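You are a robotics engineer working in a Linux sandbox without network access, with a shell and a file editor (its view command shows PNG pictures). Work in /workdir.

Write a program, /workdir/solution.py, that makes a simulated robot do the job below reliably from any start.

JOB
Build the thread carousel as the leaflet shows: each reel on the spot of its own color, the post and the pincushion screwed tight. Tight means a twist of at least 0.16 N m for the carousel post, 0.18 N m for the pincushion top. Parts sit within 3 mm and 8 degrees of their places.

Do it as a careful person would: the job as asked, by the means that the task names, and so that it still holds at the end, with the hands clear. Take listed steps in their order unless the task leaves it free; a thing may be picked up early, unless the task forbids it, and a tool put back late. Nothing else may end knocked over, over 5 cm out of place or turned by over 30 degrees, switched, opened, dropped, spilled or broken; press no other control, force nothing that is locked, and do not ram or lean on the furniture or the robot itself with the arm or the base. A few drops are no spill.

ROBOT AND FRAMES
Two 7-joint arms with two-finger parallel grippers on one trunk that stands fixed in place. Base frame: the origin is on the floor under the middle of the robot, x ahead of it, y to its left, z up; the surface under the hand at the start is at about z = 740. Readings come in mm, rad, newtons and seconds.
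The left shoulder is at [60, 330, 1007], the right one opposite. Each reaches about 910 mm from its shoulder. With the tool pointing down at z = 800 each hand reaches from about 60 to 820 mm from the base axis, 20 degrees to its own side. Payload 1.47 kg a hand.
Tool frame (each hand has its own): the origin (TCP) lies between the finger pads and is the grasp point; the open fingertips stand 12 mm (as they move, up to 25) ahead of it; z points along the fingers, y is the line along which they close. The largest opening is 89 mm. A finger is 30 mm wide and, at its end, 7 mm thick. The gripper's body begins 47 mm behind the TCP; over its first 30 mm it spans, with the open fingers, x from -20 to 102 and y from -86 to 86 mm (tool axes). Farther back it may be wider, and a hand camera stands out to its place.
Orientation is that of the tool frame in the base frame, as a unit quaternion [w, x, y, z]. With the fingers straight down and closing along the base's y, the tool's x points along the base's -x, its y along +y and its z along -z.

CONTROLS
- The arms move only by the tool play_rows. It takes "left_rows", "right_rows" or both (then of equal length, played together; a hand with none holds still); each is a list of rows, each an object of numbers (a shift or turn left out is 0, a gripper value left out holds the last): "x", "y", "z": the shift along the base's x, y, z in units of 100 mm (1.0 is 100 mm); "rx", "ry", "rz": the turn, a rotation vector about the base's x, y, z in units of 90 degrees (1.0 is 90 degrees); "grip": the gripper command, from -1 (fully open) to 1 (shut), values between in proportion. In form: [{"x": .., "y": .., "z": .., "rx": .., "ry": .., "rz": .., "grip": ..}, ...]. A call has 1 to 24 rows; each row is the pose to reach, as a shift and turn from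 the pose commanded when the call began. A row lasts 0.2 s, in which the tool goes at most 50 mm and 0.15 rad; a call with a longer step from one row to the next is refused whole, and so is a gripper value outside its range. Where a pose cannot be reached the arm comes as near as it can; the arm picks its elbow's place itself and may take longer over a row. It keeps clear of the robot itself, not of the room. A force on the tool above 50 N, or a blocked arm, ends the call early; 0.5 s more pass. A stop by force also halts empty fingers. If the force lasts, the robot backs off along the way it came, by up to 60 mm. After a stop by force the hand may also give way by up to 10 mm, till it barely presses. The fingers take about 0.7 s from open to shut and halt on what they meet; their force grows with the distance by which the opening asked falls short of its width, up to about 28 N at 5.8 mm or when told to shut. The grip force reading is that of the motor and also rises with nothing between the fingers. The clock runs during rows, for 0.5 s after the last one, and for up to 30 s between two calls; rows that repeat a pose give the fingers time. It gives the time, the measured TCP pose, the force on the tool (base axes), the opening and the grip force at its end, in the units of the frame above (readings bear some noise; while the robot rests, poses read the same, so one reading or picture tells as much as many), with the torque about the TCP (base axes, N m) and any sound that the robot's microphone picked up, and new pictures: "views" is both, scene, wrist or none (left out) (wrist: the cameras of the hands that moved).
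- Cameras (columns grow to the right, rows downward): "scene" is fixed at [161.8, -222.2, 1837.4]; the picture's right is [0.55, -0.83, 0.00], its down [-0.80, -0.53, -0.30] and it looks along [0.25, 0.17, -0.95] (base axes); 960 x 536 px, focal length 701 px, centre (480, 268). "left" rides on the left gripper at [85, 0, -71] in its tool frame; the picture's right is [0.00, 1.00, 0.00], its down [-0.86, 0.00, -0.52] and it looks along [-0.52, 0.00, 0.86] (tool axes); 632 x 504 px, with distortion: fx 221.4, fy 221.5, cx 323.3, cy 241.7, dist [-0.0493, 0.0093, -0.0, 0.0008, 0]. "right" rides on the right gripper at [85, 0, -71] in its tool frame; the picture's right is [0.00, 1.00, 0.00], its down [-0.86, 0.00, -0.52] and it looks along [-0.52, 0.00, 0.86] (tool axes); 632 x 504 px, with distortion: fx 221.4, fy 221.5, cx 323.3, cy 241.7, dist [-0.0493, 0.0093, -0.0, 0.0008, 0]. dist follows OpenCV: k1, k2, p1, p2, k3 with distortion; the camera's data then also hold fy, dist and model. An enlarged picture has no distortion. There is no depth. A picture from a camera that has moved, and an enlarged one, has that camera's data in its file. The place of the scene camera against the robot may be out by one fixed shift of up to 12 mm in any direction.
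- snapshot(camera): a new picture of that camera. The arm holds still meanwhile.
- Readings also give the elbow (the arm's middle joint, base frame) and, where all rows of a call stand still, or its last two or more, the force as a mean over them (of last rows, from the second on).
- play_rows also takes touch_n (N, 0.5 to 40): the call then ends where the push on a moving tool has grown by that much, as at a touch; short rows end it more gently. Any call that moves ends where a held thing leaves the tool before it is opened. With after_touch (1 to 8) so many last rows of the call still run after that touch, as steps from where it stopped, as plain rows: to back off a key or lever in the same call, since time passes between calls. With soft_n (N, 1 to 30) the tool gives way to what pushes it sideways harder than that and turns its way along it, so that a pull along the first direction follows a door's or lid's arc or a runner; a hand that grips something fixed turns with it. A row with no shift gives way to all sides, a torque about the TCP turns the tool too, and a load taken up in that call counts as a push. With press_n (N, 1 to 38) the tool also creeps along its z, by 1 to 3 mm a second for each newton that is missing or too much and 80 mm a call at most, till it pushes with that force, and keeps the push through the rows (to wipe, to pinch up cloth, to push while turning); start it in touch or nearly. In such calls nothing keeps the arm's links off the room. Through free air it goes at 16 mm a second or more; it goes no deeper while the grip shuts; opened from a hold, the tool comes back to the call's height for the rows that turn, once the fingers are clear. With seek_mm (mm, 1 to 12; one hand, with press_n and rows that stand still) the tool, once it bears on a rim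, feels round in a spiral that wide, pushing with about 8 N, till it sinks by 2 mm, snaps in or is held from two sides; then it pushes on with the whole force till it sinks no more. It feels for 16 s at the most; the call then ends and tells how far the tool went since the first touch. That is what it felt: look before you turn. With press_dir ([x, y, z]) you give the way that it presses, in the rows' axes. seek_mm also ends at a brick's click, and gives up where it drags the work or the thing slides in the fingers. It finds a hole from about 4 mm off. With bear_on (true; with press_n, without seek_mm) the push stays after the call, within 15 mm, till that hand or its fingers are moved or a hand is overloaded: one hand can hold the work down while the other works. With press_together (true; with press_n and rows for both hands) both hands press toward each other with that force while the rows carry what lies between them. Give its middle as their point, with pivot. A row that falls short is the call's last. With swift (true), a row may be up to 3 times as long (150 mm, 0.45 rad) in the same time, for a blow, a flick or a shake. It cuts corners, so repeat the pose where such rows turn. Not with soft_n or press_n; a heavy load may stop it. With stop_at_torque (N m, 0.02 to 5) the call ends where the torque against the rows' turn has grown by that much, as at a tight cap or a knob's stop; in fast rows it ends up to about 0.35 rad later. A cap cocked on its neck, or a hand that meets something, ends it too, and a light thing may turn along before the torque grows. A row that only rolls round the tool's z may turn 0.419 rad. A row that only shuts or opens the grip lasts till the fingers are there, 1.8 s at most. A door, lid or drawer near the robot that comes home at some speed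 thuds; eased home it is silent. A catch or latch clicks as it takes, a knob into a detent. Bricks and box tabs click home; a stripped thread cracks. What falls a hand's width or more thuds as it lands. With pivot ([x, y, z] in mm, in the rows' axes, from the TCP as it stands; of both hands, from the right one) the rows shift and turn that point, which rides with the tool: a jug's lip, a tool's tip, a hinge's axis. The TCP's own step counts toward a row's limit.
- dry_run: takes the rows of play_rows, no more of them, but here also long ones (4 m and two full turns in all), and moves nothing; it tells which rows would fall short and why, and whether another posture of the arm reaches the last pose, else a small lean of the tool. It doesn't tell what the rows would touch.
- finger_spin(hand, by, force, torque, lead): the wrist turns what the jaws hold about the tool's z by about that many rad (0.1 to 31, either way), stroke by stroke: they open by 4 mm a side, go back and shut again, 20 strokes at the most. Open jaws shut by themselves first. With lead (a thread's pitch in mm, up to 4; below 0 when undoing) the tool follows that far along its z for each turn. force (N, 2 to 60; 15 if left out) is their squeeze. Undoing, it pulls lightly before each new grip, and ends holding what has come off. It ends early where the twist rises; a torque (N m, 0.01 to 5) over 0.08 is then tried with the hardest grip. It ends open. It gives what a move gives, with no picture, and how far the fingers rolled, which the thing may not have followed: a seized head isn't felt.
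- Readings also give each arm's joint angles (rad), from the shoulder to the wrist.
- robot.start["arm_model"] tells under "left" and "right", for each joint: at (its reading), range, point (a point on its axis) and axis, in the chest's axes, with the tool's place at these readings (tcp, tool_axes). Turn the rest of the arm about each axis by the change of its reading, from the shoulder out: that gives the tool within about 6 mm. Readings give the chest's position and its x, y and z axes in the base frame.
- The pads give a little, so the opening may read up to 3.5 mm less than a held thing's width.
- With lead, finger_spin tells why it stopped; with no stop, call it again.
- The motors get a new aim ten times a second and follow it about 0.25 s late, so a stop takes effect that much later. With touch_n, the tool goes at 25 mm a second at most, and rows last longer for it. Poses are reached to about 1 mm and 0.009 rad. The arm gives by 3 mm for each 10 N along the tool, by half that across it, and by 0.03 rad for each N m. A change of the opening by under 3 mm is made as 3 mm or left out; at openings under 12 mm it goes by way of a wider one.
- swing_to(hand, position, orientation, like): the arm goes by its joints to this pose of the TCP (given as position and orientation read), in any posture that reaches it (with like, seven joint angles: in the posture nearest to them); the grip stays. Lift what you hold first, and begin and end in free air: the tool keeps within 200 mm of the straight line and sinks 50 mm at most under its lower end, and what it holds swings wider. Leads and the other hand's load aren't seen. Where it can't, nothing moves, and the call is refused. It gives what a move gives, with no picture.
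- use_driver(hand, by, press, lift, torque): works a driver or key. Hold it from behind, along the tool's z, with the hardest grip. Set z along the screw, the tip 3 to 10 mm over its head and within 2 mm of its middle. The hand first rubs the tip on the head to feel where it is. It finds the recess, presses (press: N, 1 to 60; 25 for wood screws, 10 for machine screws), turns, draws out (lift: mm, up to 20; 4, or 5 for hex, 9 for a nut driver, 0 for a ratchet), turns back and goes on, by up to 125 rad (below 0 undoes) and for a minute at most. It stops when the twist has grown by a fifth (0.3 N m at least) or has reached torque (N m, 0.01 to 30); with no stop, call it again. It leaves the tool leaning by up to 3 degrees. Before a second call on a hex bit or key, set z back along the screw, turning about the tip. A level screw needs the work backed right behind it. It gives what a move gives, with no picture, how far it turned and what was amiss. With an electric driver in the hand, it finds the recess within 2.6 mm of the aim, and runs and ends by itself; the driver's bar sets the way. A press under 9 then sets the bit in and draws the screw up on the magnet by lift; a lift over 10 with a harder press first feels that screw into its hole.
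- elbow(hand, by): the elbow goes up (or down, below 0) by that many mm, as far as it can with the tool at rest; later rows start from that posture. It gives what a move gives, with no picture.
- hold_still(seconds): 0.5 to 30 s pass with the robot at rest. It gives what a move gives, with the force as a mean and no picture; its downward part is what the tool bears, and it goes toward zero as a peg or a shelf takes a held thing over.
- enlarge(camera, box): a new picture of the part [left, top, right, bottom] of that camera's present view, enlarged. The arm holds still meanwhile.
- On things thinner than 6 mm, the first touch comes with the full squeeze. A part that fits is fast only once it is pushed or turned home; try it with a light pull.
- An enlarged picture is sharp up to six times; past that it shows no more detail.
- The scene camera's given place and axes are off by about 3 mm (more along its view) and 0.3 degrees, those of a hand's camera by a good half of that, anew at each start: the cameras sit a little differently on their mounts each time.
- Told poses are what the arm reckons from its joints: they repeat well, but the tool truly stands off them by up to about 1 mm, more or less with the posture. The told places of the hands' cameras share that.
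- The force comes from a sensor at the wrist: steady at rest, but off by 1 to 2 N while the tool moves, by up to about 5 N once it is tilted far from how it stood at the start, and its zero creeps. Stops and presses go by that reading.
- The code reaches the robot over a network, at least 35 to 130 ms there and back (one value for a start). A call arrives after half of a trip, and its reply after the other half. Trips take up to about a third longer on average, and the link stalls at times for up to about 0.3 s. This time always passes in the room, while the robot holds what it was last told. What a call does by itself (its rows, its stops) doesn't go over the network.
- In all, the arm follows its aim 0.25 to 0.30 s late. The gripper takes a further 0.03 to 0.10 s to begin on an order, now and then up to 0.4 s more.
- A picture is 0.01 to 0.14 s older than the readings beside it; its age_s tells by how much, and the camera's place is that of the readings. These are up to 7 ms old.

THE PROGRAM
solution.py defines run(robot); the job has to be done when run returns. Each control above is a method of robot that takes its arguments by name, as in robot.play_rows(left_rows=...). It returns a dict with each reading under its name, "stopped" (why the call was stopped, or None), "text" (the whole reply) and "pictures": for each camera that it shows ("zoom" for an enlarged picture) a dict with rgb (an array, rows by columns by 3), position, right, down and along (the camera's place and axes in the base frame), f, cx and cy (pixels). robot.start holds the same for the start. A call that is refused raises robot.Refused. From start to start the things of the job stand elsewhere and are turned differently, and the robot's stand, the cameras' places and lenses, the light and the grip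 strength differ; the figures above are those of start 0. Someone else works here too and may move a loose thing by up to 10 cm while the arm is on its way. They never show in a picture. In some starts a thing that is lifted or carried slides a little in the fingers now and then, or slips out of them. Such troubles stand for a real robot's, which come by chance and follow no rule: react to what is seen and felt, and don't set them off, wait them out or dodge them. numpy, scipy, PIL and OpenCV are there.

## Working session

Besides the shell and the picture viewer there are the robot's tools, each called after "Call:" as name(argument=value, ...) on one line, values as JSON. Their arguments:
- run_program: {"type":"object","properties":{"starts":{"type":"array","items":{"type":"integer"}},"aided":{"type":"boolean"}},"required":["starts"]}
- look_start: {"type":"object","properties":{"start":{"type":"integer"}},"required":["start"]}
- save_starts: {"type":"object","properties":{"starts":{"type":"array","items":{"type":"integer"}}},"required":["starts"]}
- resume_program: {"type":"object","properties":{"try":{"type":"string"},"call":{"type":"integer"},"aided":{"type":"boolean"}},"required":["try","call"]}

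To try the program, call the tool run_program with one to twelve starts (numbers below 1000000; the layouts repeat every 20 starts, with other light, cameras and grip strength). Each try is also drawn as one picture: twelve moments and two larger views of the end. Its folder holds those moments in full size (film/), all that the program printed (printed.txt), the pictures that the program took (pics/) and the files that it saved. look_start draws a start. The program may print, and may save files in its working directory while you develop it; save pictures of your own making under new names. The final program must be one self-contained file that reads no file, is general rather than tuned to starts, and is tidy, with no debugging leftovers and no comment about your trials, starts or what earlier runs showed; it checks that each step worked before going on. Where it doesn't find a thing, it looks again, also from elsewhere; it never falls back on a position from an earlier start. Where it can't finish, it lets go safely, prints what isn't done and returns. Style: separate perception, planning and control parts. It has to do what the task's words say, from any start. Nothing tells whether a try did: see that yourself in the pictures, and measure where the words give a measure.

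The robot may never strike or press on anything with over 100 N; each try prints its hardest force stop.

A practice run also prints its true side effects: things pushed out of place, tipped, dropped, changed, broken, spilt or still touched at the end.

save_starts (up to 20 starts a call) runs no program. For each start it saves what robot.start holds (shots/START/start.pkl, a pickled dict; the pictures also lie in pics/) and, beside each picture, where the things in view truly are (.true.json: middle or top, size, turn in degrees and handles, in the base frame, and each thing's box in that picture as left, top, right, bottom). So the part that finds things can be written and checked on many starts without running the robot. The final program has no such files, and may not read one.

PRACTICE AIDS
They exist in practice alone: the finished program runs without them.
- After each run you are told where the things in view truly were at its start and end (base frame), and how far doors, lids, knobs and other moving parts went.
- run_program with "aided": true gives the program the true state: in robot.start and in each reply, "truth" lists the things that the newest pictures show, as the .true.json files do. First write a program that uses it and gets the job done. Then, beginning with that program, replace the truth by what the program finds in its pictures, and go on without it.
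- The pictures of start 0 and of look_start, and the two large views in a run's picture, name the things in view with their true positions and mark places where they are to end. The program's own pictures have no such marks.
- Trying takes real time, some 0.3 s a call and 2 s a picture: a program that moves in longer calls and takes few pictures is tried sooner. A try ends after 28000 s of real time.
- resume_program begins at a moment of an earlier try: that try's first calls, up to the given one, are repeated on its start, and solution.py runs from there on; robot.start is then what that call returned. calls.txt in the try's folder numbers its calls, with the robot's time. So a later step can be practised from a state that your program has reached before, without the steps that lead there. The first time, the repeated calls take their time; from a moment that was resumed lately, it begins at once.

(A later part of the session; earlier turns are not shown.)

```bash
cd /workdir && cat dev/build.sh && wc -l src/* && cat src/00_head* src/10_geometry* src/15_shapes* src/20_parts*
```

```text
#!/bin/bash
# build.sh [extra files...] : dev build with hooks;  build.sh final : clean build
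cd /workdir
if [ "$1" = final ]; then cat src/*.py > solution.py; else cat src/*.py "$@" dev/hooks.py > solution.py; fi
python -m py_compile solution.py && wc -l solution.py
    13 src/00_head.py
    85 src/10_geometry.py
   109 src/15_shapes.py
   221 src/20_parts.py
   253 src/30_vision.py
   200 src/40_finding.py
   195 src/45_bench.py
   117 src/50_stance.py
   217 src/55_plan.py
   157 src/60_arm.py
   416 src/70_skills.py
   169 src/80_job.py
  2152 total
import math
from copy import copy
from dataclasses import dataclass
from functools import cached_property, partial
from itertools import combinations, product

import cv2
import numpy as np
from scipy.optimize import least_squares, linear_sum_assignment
from scipy.spatial import cKDTree
from scipy.spatial.transform import Rotation


# =============================================================================
# Geometry. Poses are 4 x 4 matrices; lengths are in mm, angles in rad.
# =============================================================================

X, Y, Z = np.eye(3)
DEG = math.pi / 180


def unit(v):
    return v / np.maximum(np.linalg.norm(v, axis=-1, keepdims=True), 1e-12)


def wrap(angle):
    return (angle + math.pi) % math.tau - math.pi


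def heading(angle):
    return np.array([math.cos(angle), math.sin(angle), 0.0])


def azimuth(v):
    return math.atan2(v[1], v[0])


def rotation(vector):
    return cv2.Rodrigues(np.asarray(vector, float))[0]


def rotation_vector(matrix):
    return Rotation.from_matrix(matrix).as_rotvec()


def nearest_rotation(matrix):
    left, _, right = np.linalg.svd(matrix)
    return left @ right


def turn_between(a, b):
    """The smallest rotation vector that takes the direction a to the direction b."""
    axis = np.cross(a, b)
    return unit(axis) * math.atan2(np.linalg.norm(axis), np.dot(a, b))


def make_pose(position=(0, 0, 0), axes=np.eye(3)):
    pose = np.eye(4)
    pose[:3, :3], pose[:3, 3] = axes, position
    return pose


def upright(position, yaw=0.0):
    return make_pose(position, rotation(yaw * Z))


def inverse(pose):
    return make_pose(-pose[:3, :3].T @ pose[:3, 3], pose[:3, :3].T)


def transform(pose, points):
    return np.asarray(points, float) @ pose[:3, :3].T + pose[:3, 3]


def shifted(pose, shift):
    return make_pose(pose[:3, 3] + shift, pose[:3, :3])


def turned(pose, vector, centre):
    """The pose after a turn by a rotation vector about a point."""
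    turn = rotation(vector)
    return make_pose(centre + turn @ (pose[:3, 3] - centre), turn @ pose[:3, :3])


def lean(pose):
    """The angle between a pose's z axis and the vertical."""
    return math.acos(np.clip(pose[2, 2], -1, 1))


def flat_distance(a, b):
    return math.hypot(a[0] - b[0], a[1] - b[1])




def difference(start, goal):
    """The shift and the rotation vector that lead from one pose to another."""
    return goal[:3, 3] - start[:3, 3], rotation_vector(goal[:3, :3] @ start[:3, :3].T)
class Lathe:
    """A body of revolution about a line parallel to z.

    Its profile runs from the bottom to the top. A row is (radius, height, material of the face
    that leads on to the next row). Rows listed in `smooth` show no crease, only an outline.
    """

    def __init__(self, profile, smooth=(), at=(0.0, 0.0)):
        self.r, self.z = np.array([row[:2] for row in profile], float).T
        self.materials = [row[2] for row in profile[:-1]]
        self.at = np.array([at[0], at[1], 0.0])
        self.smooth = smooth
        steps = np.column_stack([np.diff(self.r), np.diff(self.z)])
        self.lengths = np.linalg.norm(steps, axis=1)
        self.normals = unit(steps[:, ::-1] * [1, -1])
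        self.levels = np.linspace(self.z.min(), self.z.max(), 400)
        self.radii = np.zeros_like(self.levels)
        for i in np.flatnonzero(steps[:, 1] > 0):
            between = np.interp(self.levels, self.z[i:i + 2], self.r[i:i + 2], left=0, right=0)
            self.radii = np.maximum(self.radii, between)

    def placed(self, pose, colour=None):
        """The same body at an upright pose, its thread in a given colour."""
        materials = [colour if material == "thread" else material for material in self.materials] + [None]
        return Lathe(list(zip(self.r, self.z + pose[2, 3], materials)), self.smooth, transform(pose, self.at))

    @staticmethod
    def _around(radius, spacing):
        count = max(6, int(math.tau * radius / spacing))
        angles = (np.arange(count) + 0.37) * math.tau / count
        return np.column_stack([np.cos(angles), np.sin(angles), np.zeros(count)])

    def _along(self, face, spacing):
        count = max(1, round(self.lengths[face] / spacing))
        share = (np.arange(count) + 0.5) / count
        return (np.interp(share, (0, 1), values[face:face + 2]) for values in (self.r, self.z))

    def _normal(self, face, outward):
        radial, axial = self.normals[np.clip(face, 0, len(self.normals) - 1)]
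        return radial * outward + axial * Z

    def faces(self, spacing):
        """Yields (material, points, normals, area of each point) for rings that cover the surface."""
        for face, material in enumerate(self.materials):
            radii, heights = self._along(face, spacing)
            for radius, height in zip(radii, heights):
                outward = self._around(radius, spacing)
                area = math.tau * radius * self.lengths[face] / (len(radii) * len(outward))
                yield material, self.at + radius * outward + height * Z, self._normal(face, outward), area

    def edges(self, eye, spacing):
        """Yields (points, tangents) along the creases and outlines that face the eye."""
        for i in np.flatnonzero(self.r > 0):
            outward = self._around(self.r[i], spacing)
            ring = self.at + self.r[i] * outward + self.z[i] * Z
            below, above = ((self._normal(face, outward) * (eye - ring)).sum(1) > 0 for face in (i - 1, i))
            seen = below != above if i in self.smooth else below | above
            yield ring[seen], np.cross(Z, outward[seen])
        offset = eye - self.at
        for face in np.flatnonzero((self.normals[:, 0] > 0.05) & (self.lengths > 0.8 * spacing)):
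            radial, axial = self.normals[face]
            cosine = (self.r[face] - axial / radial * (offset[2] - self.z[face])) / (math.hypot(*offset[:2]) + 1e-6)
            if abs(cosine) < 1:
                radii, heights = self._along(face, spacing)
                for side in (-1, 1):
                    outward = heading(azimuth(offset) + side * math.acos(cosine))
                    line = self.at + np.outer(radii, outward) + np.outer(heights, Z)
                    yield line, np.tile(radial * Z - axial * outward, (len(line), 1))

    def hides(self, points, eye, slack=0.25):
        """Which of the points lie behind this body, as seen from the eye."""
        hidden = np.zeros(len(points), bool)
        if self.levels[-1] - self.levels[0] <= 2 * slack:
            return hidden
        rays, start = unit(eye - points), points - self.at
        flat = np.maximum((rays[:, :2] ** 2).sum(1), 1e-9)
        nearest = -(start[:, :2] * rays[:, :2]).sum(1) / flat
        miss = ((start[:, :2] + nearest[:, None] * rays[:, :2]) ** 2).sum(1)
        half = np.sqrt(np.maximum(self.r.max() ** 2 - miss, 0) / flat)
        rise = np.where(np.abs(rays[:, 2]) < 1e-6, 1e-6, rays[:, 2])
        low, high = np.sort([(self.levels[0] + slack - start[:, 2]) / rise,
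                             (self.levels[-1] - slack - start[:, 2]) / rise], axis=0)
        enter = np.maximum(np.maximum(nearest - half, low), 0)
        leave = np.minimum(nearest + half, high)
        crossing = np.flatnonzero(leave > enter)
        if len(crossing):
            depth = np.linspace(enter[crossing], leave[crossing], 24).T
            path = start[crossing, None] + depth[..., None] * rays[crossing, None]
            radius = np.minimum(np.interp(path[..., 2] - slack, self.levels, self.radii),
                                np.interp(path[..., 2] + slack, self.levels, self.radii))
            hidden[crossing] = (np.hypot(path[..., 0], path[..., 1]) < radius - slack).any(1)
        return hidden


def box_distances(points, boxes):
    """Distance of each point from each axis-aligned box, given as (low corner, high corner)."""
    outside = np.maximum(boxes[:, 0] - points[:, None], points[:, None] - boxes[:, 1])
    return np.linalg.norm(np.maximum(outside, 0), axis=2) + np.minimum(outside.max(2), 0)


def boxes_hide(points, eye, boxes):
    """Which of the points lie behind any of the boxes, as seen from the eye."""
    rays = points - eye
    rays = np.where(np.abs(rays) < 1e-9, 1e-9, rays)[:, None]
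    low, high = (boxes[:, 0] - eye) / rays, (boxes[:, 1] - eye) / rays
    enter, leave = np.minimum(low, high).max(2), np.maximum(low, high).min(2)
    return ((enter < leave) & (enter < 1) & (leave > 0)).any(1)


# =============================================================================
# The kit, the leaflet's plan, and the hand
# =============================================================================

class Kind:
    """A sort of part. Its origin is the middle of its foot, its z axis points up when it is mounted.

    marks    patches by which it is first noticed: (materials, radius, height)
    grip     (width between the pads, height of the fingertips) when it is taken from above
    waist    (width, height) at which it is taken when it lies on its side
    rests    angles of its axis from the vertical at which it can rest on the table, the usual one first
    repeats  how often its looks repeat in one turn about its axis; 0 if it is round
    squeeze  the share of its width that it keeps in the grip
    """

    def __init__(self, name, solids, marks, grip=None, waist=None, rests=(0,), repeats=0, squeeze=1.0):
        self.name, self.solids, self.marks = name, solids, marks
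        self.grip, self.waist, self.repeats, self.squeeze = grip, waist, repeats, squeeze
        self.rests = [angle * DEG for angle in rests]
        self.lying = max(self.rests)
        self.radius = solids[0].r.max()
        self.height = max(solid.z.max() for solid in solids)
        self.size = math.hypot(self.radius, self.height / 2)
        self.middle = self.height / 2 * Z
        rings = [ring for solid in solids for ring in solid.faces(self.size / 6) if ring[0]]
        counts = [len(ring[1]) for ring in rings]
        self.skin_materials = np.repeat([ring[0] for ring in rings], counts)
        self.skin_points = np.vstack([ring[1] for ring in rings])
        self.skin_normals = np.vstack([ring[2] for ring in rings])
        self.skin_areas = np.repeat([ring[3] for ring in rings], counts)
        self.hull = np.vstack([ring[1] for solid in solids for ring in solid.faces(6)])

    def hides(self, points, eye):
        return np.any([solid.hides(points, eye) for solid in self.solids], axis=0)

    def lowest(self, tip):
        """The height of its lowest point over its origin when its axis is tipped so much."""
        return min((solid.z * math.cos(tip) - (solid.r + np.linalg.norm(solid.at)) * math.sin(tip)).min()
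                   for solid in self.solids)

    def nearest_rest(self, tip):
        """The angle at which it rests by itself, if that is near the given one; otherwise it is propped up as it is."""
        return next((rest for rest in self.rests if abs(rest - tip) < 18 * DEG), tip)

    def resting(self, place, tip=0.0, yaw=0.0):
        """The pose with the middle over the place, resting at its height, the axis tipped toward the yaw."""
        axes = rotation(yaw * Z) @ rotation(tip * Y)
        return make_pose(place - (axes @ self.middle) * [1, 1, 0] - self.lowest(tip) * Z, axes)


def spool(bore, rim, core, flange, height, material, winding):
    return Lathe([(0, 0, "bore"), (bore, 0, material), (rim, 0, material), (rim, flange, material),
                  (core, flange, winding), (core, height - flange, material), (rim, height - flange, material),
                  (rim, height, material), (bore, height, "bore"), (0, height)], smooth=(3, 5))


def peg(radius, foot, shoulder, tip, top, material, at=(0, 0)):
    return Lathe([(radius, foot, material), (radius, shoulder, material), (tip, top, material), (0, top)], (1,), at)


TABLE_LEVEL = 740.0
COLOURS = ("teal", "blue", "purple", "pink", "red", "orange", "yellow", "green")
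BASE_TOP, STUD_TOP, BASE_PEG_TOP, SPOT_RADIUS = 24.0, 38.0, 60.0, 21.4
TIER_TOP, TIER_PEG_TOP, POST_SHOULDER = 7.0, 21.0, 85.0
PITCH, POST_THREAD, TOP_THREAD = 1.25, 27.5, 19.2
SPOTS = [74.0 * heading(k * math.tau / 8) + BASE_TOP * Z for k in range(8)]
TIER_PEGS = [45.0 * heading(k * math.tau / 6) + TIER_TOP * Z for k in range(6)]

BASE = Kind("base",
            [Lathe([(0, 0, None), (100.5, 0, "wood"), (102.5, 2, "wood"), (102.5, 22, "wood"),
                    (100.7, BASE_TOP, "wood"), (51, BASE_TOP, "wood"), (0, BASE_TOP)], smooth=(1, 2, 3, 4, 5)),
             peg(3.75, BASE_TOP, 37, 3, STUD_TOP, None)]
            + [peg(3, BASE_TOP, 57, 1.5, BASE_PEG_TOP, None, spot) for spot in SPOTS]
            + [Lathe([(SPOT_RADIUS, BASE_TOP, None), (0, BASE_TOP)], at=spot) for spot in SPOTS],
            marks=[(("wood",) + COLOURS, 95, BASE_TOP)], repeats=8)
POST = Kind("post",
            [Lathe([(0, 0, "bore")]
                   + [(radius, height, "cherry") for radius, height in (
                       (4.5, 0), (18.2, 0), (18.9, 0.8), (18.9, 15.5), (18.1, 16.2), (14.7, 16.2), (14.7, 21), (10.9, 27.7),
                       (13.3, 49.6), (11, 73.2), (14.9, 78), (14.9, POST_SHOULDER))]
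                   + [(4, POST_SHOULDER, None), (4, 147, "steel"), (4, 157.2, "steel"), (3, 159, "steel"), (0, 159)],
                   smooth=(2, 5, 6, 7, 8, 9, 10, 15))],
            marks=[(("cherry",), 16, 25)], grip=(8, 118), waist=(26.6, 50), rests=(93.4, 0))
REEL = Kind("reel", [spool(3.55, 16, 15, 4, 46, "beech", "thread")],
            marks=[(("beech",), 14, 46), (COLOURS, 12, 25)], grip=(32, 22), waist=(32, 33), rests=(0, 90))
TIER = Kind("upper tier",
            [Lathe([(0, 0, "bore"), (4.5, 0, "wood"), (60, 0, "wood"), (60, 6.2, "wood"), (59.2, TIER_TOP, "wood"),
                    (15, TIER_TOP, "wood"), (15, 21.3, "wood"), (14.3, 22, "wood"), (4.9, 22, "bore"), (0, 22)],
                   smooth=(4, 7))]
            + [peg(2.4, TIER_TOP, 18.5, 1.1, TIER_PEG_TOP, None, place) for place in TIER_PEGS],
            marks=[(("wood",), 55, TIER_TOP)], grip=(30, 9.5), repeats=6)
BLACK_BOBBIN, WHITE_BOBBIN = (Kind(f"{shade} bobbin", [spool(2.95, 10.5, 9.5, 1, 12, shade, shade)],
                                   marks=[((shade,), 9, 12), (("bore",), 3, 12)], grip=(21, 2), waist=(21, 6), rests=(0, 90))
                              for shade in ("black", "white"))
THIMBLE = Kind("thimble",
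               [Lathe([(0, 0, None), (9.7, 0, "brass"), (9.7, 2, "brass"), (9, 3.3, "brass"), (8, 19, "brass"),
                       (5, 22, "brass"), (0, 22)], smooth=(2, 3, 5))],
               marks=[(("brass",), 7, 14)], grip=(18, 5), waist=(18, 11), rests=(0, 95.5))
RIBBON = Kind("ribbon roll", [spool(4.5, 25.9, 24.9, 2, 20, "white", "ribbon")],
              marks=[(("bore",), 4.5, 20), (("ribbon",), 10, 20)], grip=(52, 9), waist=(52, 10),
              rests=(0, 90), squeeze=0.96)
TAPE = Kind("tape measure",
            [Lathe([(0, 0, "bore"), (4.55, 0, "yellow"), (23.3, 0, "yellow"), (24, 0.8, "yellow"), (24, 19.2, "yellow"),
                    (23.3, 20, "yellow"), (4.9, 20, "bore"), (0, 20)], smooth=(2, 4))],
            marks=[(("yellow",), 21, 20)], grip=(48, 5), waist=(48, 10), rests=(0, 90))
PINCUSHION = Kind("pincushion",
                  [Lathe([(0, 0, "wood"), (15.6, 0, "wood"), (15.6, 16, "red"), (25.1, 23.1, "red"), (26.8, 33.9, "red"),
                          (21, 45.3, "red"), (10.3, 49, None), (0, 49)], smooth=(2, 3, 4, 5, 6))],
                  marks=[(("red",), 22, 36)], grip=(53.6, 22), waist=(53.6, 32), rests=(0, 68))
KIT = {BASE: 1, TIER: 1, POST: 1, PINCUSHION: 1, TAPE: 1, RIBBON: 1, REEL: 8, THIMBLE: 2, BLACK_BOBBIN: 2,
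       WHITE_BOBBIN: 2}


class Thing:
    """One part and where it is: in the room, or on the part that carries it."""

    def __init__(self, kind, pose, colour=None, carrier=None):
        self.kind, self.local, self.colour, self.carrier = kind, pose, colour, carrier

    def __str__(self):
        return f"{self.colour} {self.kind.name}" if self.colour else self.kind.name

    @property
    def pose(self):
        return self.carrier.pose @ self.local if self.carrier else self.local

    @pose.setter
    def pose(self, pose):
        self.local = inverse(self.carrier.pose) @ pose if self.carrier else pose

    @property
    def middle(self):
        return transform(self.pose, self.kind.middle)

    @property
    def top(self):
        return self.hull()[:, 2].max()

    @property
    def floor(self):
        return self.pose[2, 3] + self.kind.lowest(lean(self.pose))

    @property
    def standing(self):
        return lean(self.pose) < 25 * DEG

    def hull(self):
        return transform(self.pose, self.kind.hull)

    def rests_on(self, other):
        return self.carrier is other or isinstance(self.carrier, Thing) and self.carrier.rests_on(other)

    def covers(self, points):
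        """Which of the points lie in or close to the cylinder that holds it."""
        local = transform(inverse(self.pose), points) - self.kind.middle
        return ((np.hypot(local[..., 0], local[..., 1]) < self.kind.radius + 5)
                & (np.abs(local[..., 2]) < self.kind.height / 2 + (25 if self.standing else 5)))

    def hides(self, points, eye):
        into = inverse(self.pose)
        return self.kind.hides(transform(into, points), transform(into, eye))


@dataclass
class Step:
    """A step of the leaflet: the part, where it sits on its carrier, and how far the peg or rod reaches above that."""
    kind: Kind
    carrier: Kind
    place: np.ndarray
    depth: float
    colour: str = None
    twist: float = 0.0
    part: Thing = None
    done: bool = False

    @property
    def skew(self):
        """How far the mounted part is turned from its place."""
        return azimuth((inverse(self.place) @ self.part.local)[:3, 0])

    def __str__(self):
        return f"{self.colour} {self.kind.name}" if self.colour else self.kind.name


def leaflet_steps(spot_colours):
    """The steps in the leaflet's order. The tier's pegs are counted anticlockwise from the teal spot's side."""
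    teal = rotation(azimuth(SPOTS[spot_colours.index("teal")]) * Z)
    on_tier = ((BLACK_BOBBIN, 2), (BLACK_BOBBIN, 5), (WHITE_BOBBIN, 1), (WHITE_BOBBIN, 4), (THIMBLE, 0), (THIMBLE, 3))
    stack = POST_SHOULDER + np.cumsum([0, TIER.height, RIBBON.height, TAPE.height])
    tier, ribbon, tape, top = (Step(kind, POST, upright(height * Z), POST.height - height)
                               for kind, height in zip((TIER, RIBBON, TAPE, PINCUSHION), stack))
    top.twist = 0.18
    return ([Step(POST, BASE, make_pose(BASE_TOP * Z, teal), STUD_TOP - BASE_TOP, twist=0.16)]
            + [Step(REEL, BASE, upright(SPOTS[spot_colours.index(colour)]), BASE_PEG_TOP - BASE_TOP, colour)
               for colour in ("blue", "teal", "green", "yellow", "orange", "red", "pink", "purple")]
            + [tier] + [Step(kind, TIER, upright(TIER_PEGS[peg]), TIER_PEG_TOP - TIER_TOP) for kind, peg in on_tier]
            + [ribbon, tape, top])


FULL_GAP = 88.8
TOOL_DOWN = np.diag([-1.0, 1.0, -1.0])
HAND_BODY = [((-27, -53, -100), (27, 53, -46)), ((-38, -50, -185), (38, 50, -100)),
             ((-61, -18, -122), (-30, 18, -80)), ((-55, -55, -300), (55, 55, -185))]
HAND_CAMERA = [((74, -24, -103), (113, 24, -60)), ((35, -10, -130), (85, 10, -86))]


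def fingertip(gap):
    """How far the fingertips stand ahead of the TCP: they swing on 55 mm links."""
    return math.sqrt(55 ** 2 - (gap / 2 - 8.9) ** 2) - 30


def hand_boxes(gap, camera=True):
    """The hand as boxes in the tool frame."""
    tip, boxes = fingertip(gap), []
    for half_width, inner, outer, front, back in ((15, 0, 7, 0, 45), (9, 7, 14, 11, 45), (15, 0, 23, 38, 62),
                                                  (7, 0, 36, 52, 72), (7, 0, 50, 66, 100)):
        boxes += [((-half_width, gap / 2 + inner, tip - back), (half_width, gap / 2 + outer, tip - front)),
                  ((-half_width, -gap / 2 - outer, tip - back), (half_width, -gap / 2 - inner, tip - front))]
    return np.array(boxes + HAND_BODY + (HAND_CAMERA if camera else []), float)
```

```bash
cd /workdir && cat src/80_job* && cat dev/hooks.py
```

```text
# =============================================================================
# The job
# =============================================================================

ATTEMPTS = 5


class Job:
    def __init__(self, robot):
        self.bench = Bench()
        self.hands = [Hand(robot, side, self.bench) for side in ("left", "right")]
        self.steps, self.unable = [], []

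    def engage(self, hand):
        """Gets the other arm out of the way, and this one into its usual posture."""
        for other in self.hands:
            if other is not hand:
                other.park()
        if abs(hand.arm.read("joint angles")[2]) > 1.3:
            log(" posture", hand.arm.read("joint angles"))
            hand.park()
            hand.wake()
        return hand

    def handiest(self, *places):
        """The hands, first the one on whose side the places lie."""
        return sorted(self.hands, key=lambda hand: -hand.sign * sum(place[1] for place in places))

    def at_work(self):
        """The hand that is over the table, or else the one that is nearer to the carousel."""
        return self.engage(min(self.handiest(self.bench.first(BASE).middle), key=lambda hand: hand.parked))

    def review(self):
        """Looks over the whole table; from other places as well, as long as a part is missing."""
        for shift in SURVEY_SHIFTS:
            views = [view for hand in self.hands for view in self.engage(hand).survey(shift)]
            before = list(self.bench.things)
            if shift is SURVEY_SHIFTS[0]:
                self.bench.forget_loose_parts()
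            self.bench.take_stock(views)
            if self.steps and self.bench.missing():
                self.bench.add_strays(self.at_work().look_round(self.bench.first(BASE)))
            log("stock", [k.name for k in self.bench.missing()], views[0].name)
            log([(str(t), t.middle.round().tolist(), round(lean(t.pose) / DEG), round(float(getattr(t, 'quality', 0)), 2)) for t in self.bench.things
                 if not t.carrier and not any(o.kind is t.kind and np.linalg.norm(o.middle - t.middle) < 8 for o in before)])
            if self.bench.complete:
                return

    def persist(self, action):
        """Does an action. After a trouble it frees the hands, looks over the table anew and tries again."""
        for attempt in range(1, ATTEMPTS + 1):
            try:
                if attempt > 1:
                    for hand in sorted(self.hands, key=lambda hand: hand.parked):
                        hand.withdraw()
                    self.review()
                return action()
            except Trouble as trouble:
                print(f"TROUBLE: {trouble}.")
        raise Trouble(f"{ATTEMPTS} attempts have failed")

    def prepare(self):
        if not self.bench.things:
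            for hand in self.hands:
                hand.wake()
            self.review()
        if not self.bench.first(BASE):
            raise Trouble("the base is not to be seen")
        for hand in self.hands[::-1]:
            self.engage(hand).calibrate()
        self.steps = leaflet_steps(self.bench.spot_colours)

    def fetch(self, step):
        """Takes the part for a step from the table, and returns the hand that holds it."""
        part = next((thing for thing in self.bench.things
                     if thing.kind is step.kind and thing.colour == step.colour and not thing.carrier), None)
        if not part:
            raise Trouble(f"no {step} is to be seen")
        if not part.standing and not any(self.engage(hand).stand_up(part) for hand in self.handiest(part.middle)):
            raise Trouble(f"neither hand can stand the {part} up")
        seat = transform(self.bench.first(step.carrier).pose, step.place[:3, 3])
        for hand in sorted(self.handiest(part.middle, seat), key=lambda hand: hand in self.unable):
            if self.engage(hand).pick(part):
                return hand
        raise Trouble(f"neither hand can get at the {part}")

    def mount(self, step):
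        """Brings a part to its place. If one hand can't reach that, the next attempt goes to the other."""
        hand, self.unable = self.fetch(step), []
        try:
            hand.mount(step)
        except OutOfReach:
            self.unable = [hand]
            raise

    def screw(self, step):
        """Screws a part that stands on its thread tight. The post's wide foot gives more twist than its collar."""
        if step.kind is POST:
            self.at_work().spin_post(step)
            twists = (self.engage(hand).tighten_post(step.part, hold)
                      for hold in (FOOT, COLLAR) for hand in self.handiest(step.part.middle))
            twist = next((twist for twist in twists if twist is not None), 0.0)
        else:
            twist = self.at_work().screw_top(step)
        if twist < step.twist + TWIST_MARGIN / 2:
            raise Trouble(f"the {step} has taken a twist of only {twist:.2f} N m")

    def confirm(self, step):
        """Checks that the step's part is in its place, and strikes it off if it isn't."""
        if not self.at_work().sees_seated(step):
            self.bench.things.remove(step.part)
            step.part = None
        return bool(step.part)

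    def do(self, step):
        checkpoint(self, step)
        if not step.part and step.kind in self.bench.missing():
            step.part = Thing(step.kind, step.place, step.colour, self.bench.first(step.carrier))
            self.bench.things.append(step.part)
            self.confirm(step)
        if step.kind is RIBBON and not step.part:
            self.at_work().square(next(step for step in self.steps if step.kind is TIER))
        if not step.part:
            self.mount(step)
        if step.twist:
            self.screw(step)
        if not self.confirm(step):
            raise Trouble(f"the {step} is not in its place")
        step.done = True

    def build(self):
        for step in self.steps:
            if not step.done:
                self.persist(partial(self.do, step))
        hand, step = self.at_work(), next(step for step in self.steps if step.kind is TIER)
        hand.look_from(step.part, 230, 1.5)
        hand.sight(step.part)
        log("FINAL skew", step.skew / DEG)

    def finish(self):
        """Puts down whatever is still held, parks the hands, and tells what is left undone."""
        for hand in sorted(self.hands, key=lambda hand: hand.parked):
            for attempt in range(1, ATTEMPTS + 1):
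                try:
                    if hand.load and attempt == ATTEMPTS:
                        hand.let_go(hand.load.pose)
                    hand.withdraw()
                    break
                except Trouble as trouble:
                    print(f"TROUBLE: {trouble}.")
        undone = [str(step) for step in self.steps if not step.done] if self.steps else ["the whole carousel"]
        print(f"NOT done: {', '.join(undone)}." if undone else "The carousel is built.")


def checkpoint(job, step):
    pass


def run(robot):
    job = Job(robot)
    try:
        job.persist(job.prepare)
        job.build()
    except Trouble as trouble:
        print(f"Giving up: {trouble}.")
    finally:
        job.finish()


# ---- dev hooks ----
import base64, io, pickle, time, traceback
np.set_printoptions(precision=2, suppress=True, linewidth=200)
_count = [0]; _robot = [None]; _job = [None]
_enlarge = Arm.enlarge
def _saving(self, box):
    view = _enlarge(self, box)
    d = dict(self.reading["pictures"]["zoom"]); rgb = d.pop("rgb")
    d.update(tcp=self.pose[:3, 3], R=self.pose[:3, :3], gap=self.gap, q=self.read("joint angles"), side=self.side,
             time=self.reading["time_s"], correction=self.camera.correction, table=self.camera.table_colour)
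    if _job[0]: d["things"] = [(t.kind.name, t.colour, t.pose, type(t.carrier).__name__) for t in _job[0].bench.things]
    view.name = f"v{_count[0]:03d}"; _count[0] += 1
    cv2.imwrite(view.name + ".jpg", np.asarray(rgb)[..., ::-1], [cv2.IMWRITE_JPEG_QUALITY, 96])
    pickle.dump(d, open(view.name + ".pkl", "wb"))
    return view
Arm.enlarge = _saving
_call = Arm.call
def _calling(self, control, **arguments):
    reply = _call(self, control, **arguments)
    extra = {k: v for k, v in reply.items() if not k.startswith(("left", "right", "chest")) and k not in ("text", "pictures", "truth", "stopped", "time_s")}
    extra = {k: v for k, v in extra.items() if not k.startswith(("stopped in", "stops so far", "hardest"))}
    if extra and control != "enlarge": print("   !", reply.get("time_s"), extra)
    if reply.get("stopped") and "as much as was asked" not in reply["stopped"]: print("   ! stop", reply["time_s"], reply["stopped"][:200])
    return reply
Arm.call = _calling
_weigh = Hand.weigh_up_load
def _weighing(self, leeway=1.0):
    before = self.load.pose.copy(); _weigh(self, leeway)
    shift, vector = difference(before, self.load.pose)
    if leeway < 2 and (np.linalg.norm(shift) > 1 or np.linalg.norm(vector) > 0.02) and "truth" in _robot[0].start:
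        truth = _robot[0].snapshot(camera=self.arm.side)["truth"]
        truth = [t for t in (truth["things"] if isinstance(truth, dict) else truth) if "centre" in t]
        t = min(truth, key=lambda t: np.linalg.norm(t["centre"] - self.load.middle))
        print("   TRUTH", t["name"], "true-new", t["centre"] - self.load.middle, "true-old", t["centre"] - transform(before, self.load.kind.middle), "tilt", t.get("tilt"), "est", round(lean(self.load.pose) / DEG, 1), round(lean(before) / DEG, 1))
Hand.weigh_up_load = _weighing
_init = Job.__init__
def _initing(self, robot): _init(self, robot); _job[0] = self
Job.__init__ = _initing
_CLASSES = {c.__name__: c for c in (Stance, Job, Hand, Arm, Planner, Bench, Thing, Step, Leaflet, Linkage, Camera, Joints)}
class _P(pickle.Pickler):
    def persistent_id(self, o):
        if isinstance(o, Kind): return ("kind", o.name)
        if o is _robot[0]: return ("robot", "")
        if isinstance(o, type) and o.__name__ in _CLASSES: return ("class", o.__name__)
        if isinstance(o, np.ndarray) and o.dtype == np.uint8 and o.ndim == 3: return ("rgb", o.shape)
class _U(pickle.Unpickler):
    def persistent_load(self, p):
        return {"kind": lambda: next(k for k in KIT if k.name == p[1]), "robot": lambda: _robot[0], "class": lambda: _CLASSES[p[1]], "rgb": lambda: np.zeros(p[1], np.uint8)}[p[0]]()
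def checkpoint(job, step):
    now = max(h.arm.reading["time_s"] for h in job.hands)
    print(f"STEP {job.steps.index(step) if False else [s is step for s in job.steps].index(True)} {step} t={now}")
    if [s is step for s in job.steps].index(True) >= globals().get("STOP_AT", 99): raise SystemError("dev stop")
    with open(f"state_{now:.1f}.pkl", "wb") as f: _P(f).dump(job)
_run = run
def run(robot):
    _robot[0] = robot
    try:
        if "RESUME" in globals():
            job = _job[0] = _U(io.BytesIO(base64.b64decode(RESUME))).load()
            new = leaflet_steps(job.bench.spot_colours)
            for a, b in zip(new, job.steps):
                a.part = b.part; a.done = getattr(b, "done", False) or (bool(b.part) and "done" not in b.__dict__)
                if a.part: a.part.local[2, 3] = a.place[2, 3]
            job.steps = new; job.unable = []
            for h in job.hands: h.arm.reading.update(robot.start); h.arm.tied = False
            for k, v in vars(Bench()).items(): job.bench.__dict__.setdefault(k, v)
            job.bench.middle_line = job.bench.first(BASE).middle[1]
            try: job.build()
            finally: job.finish()
        else:
            _run(robot)
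    except SystemError:
        pass
    except Exception:
        print(traceback.format_exc()[-900:])
    print(" " * 3000)
```

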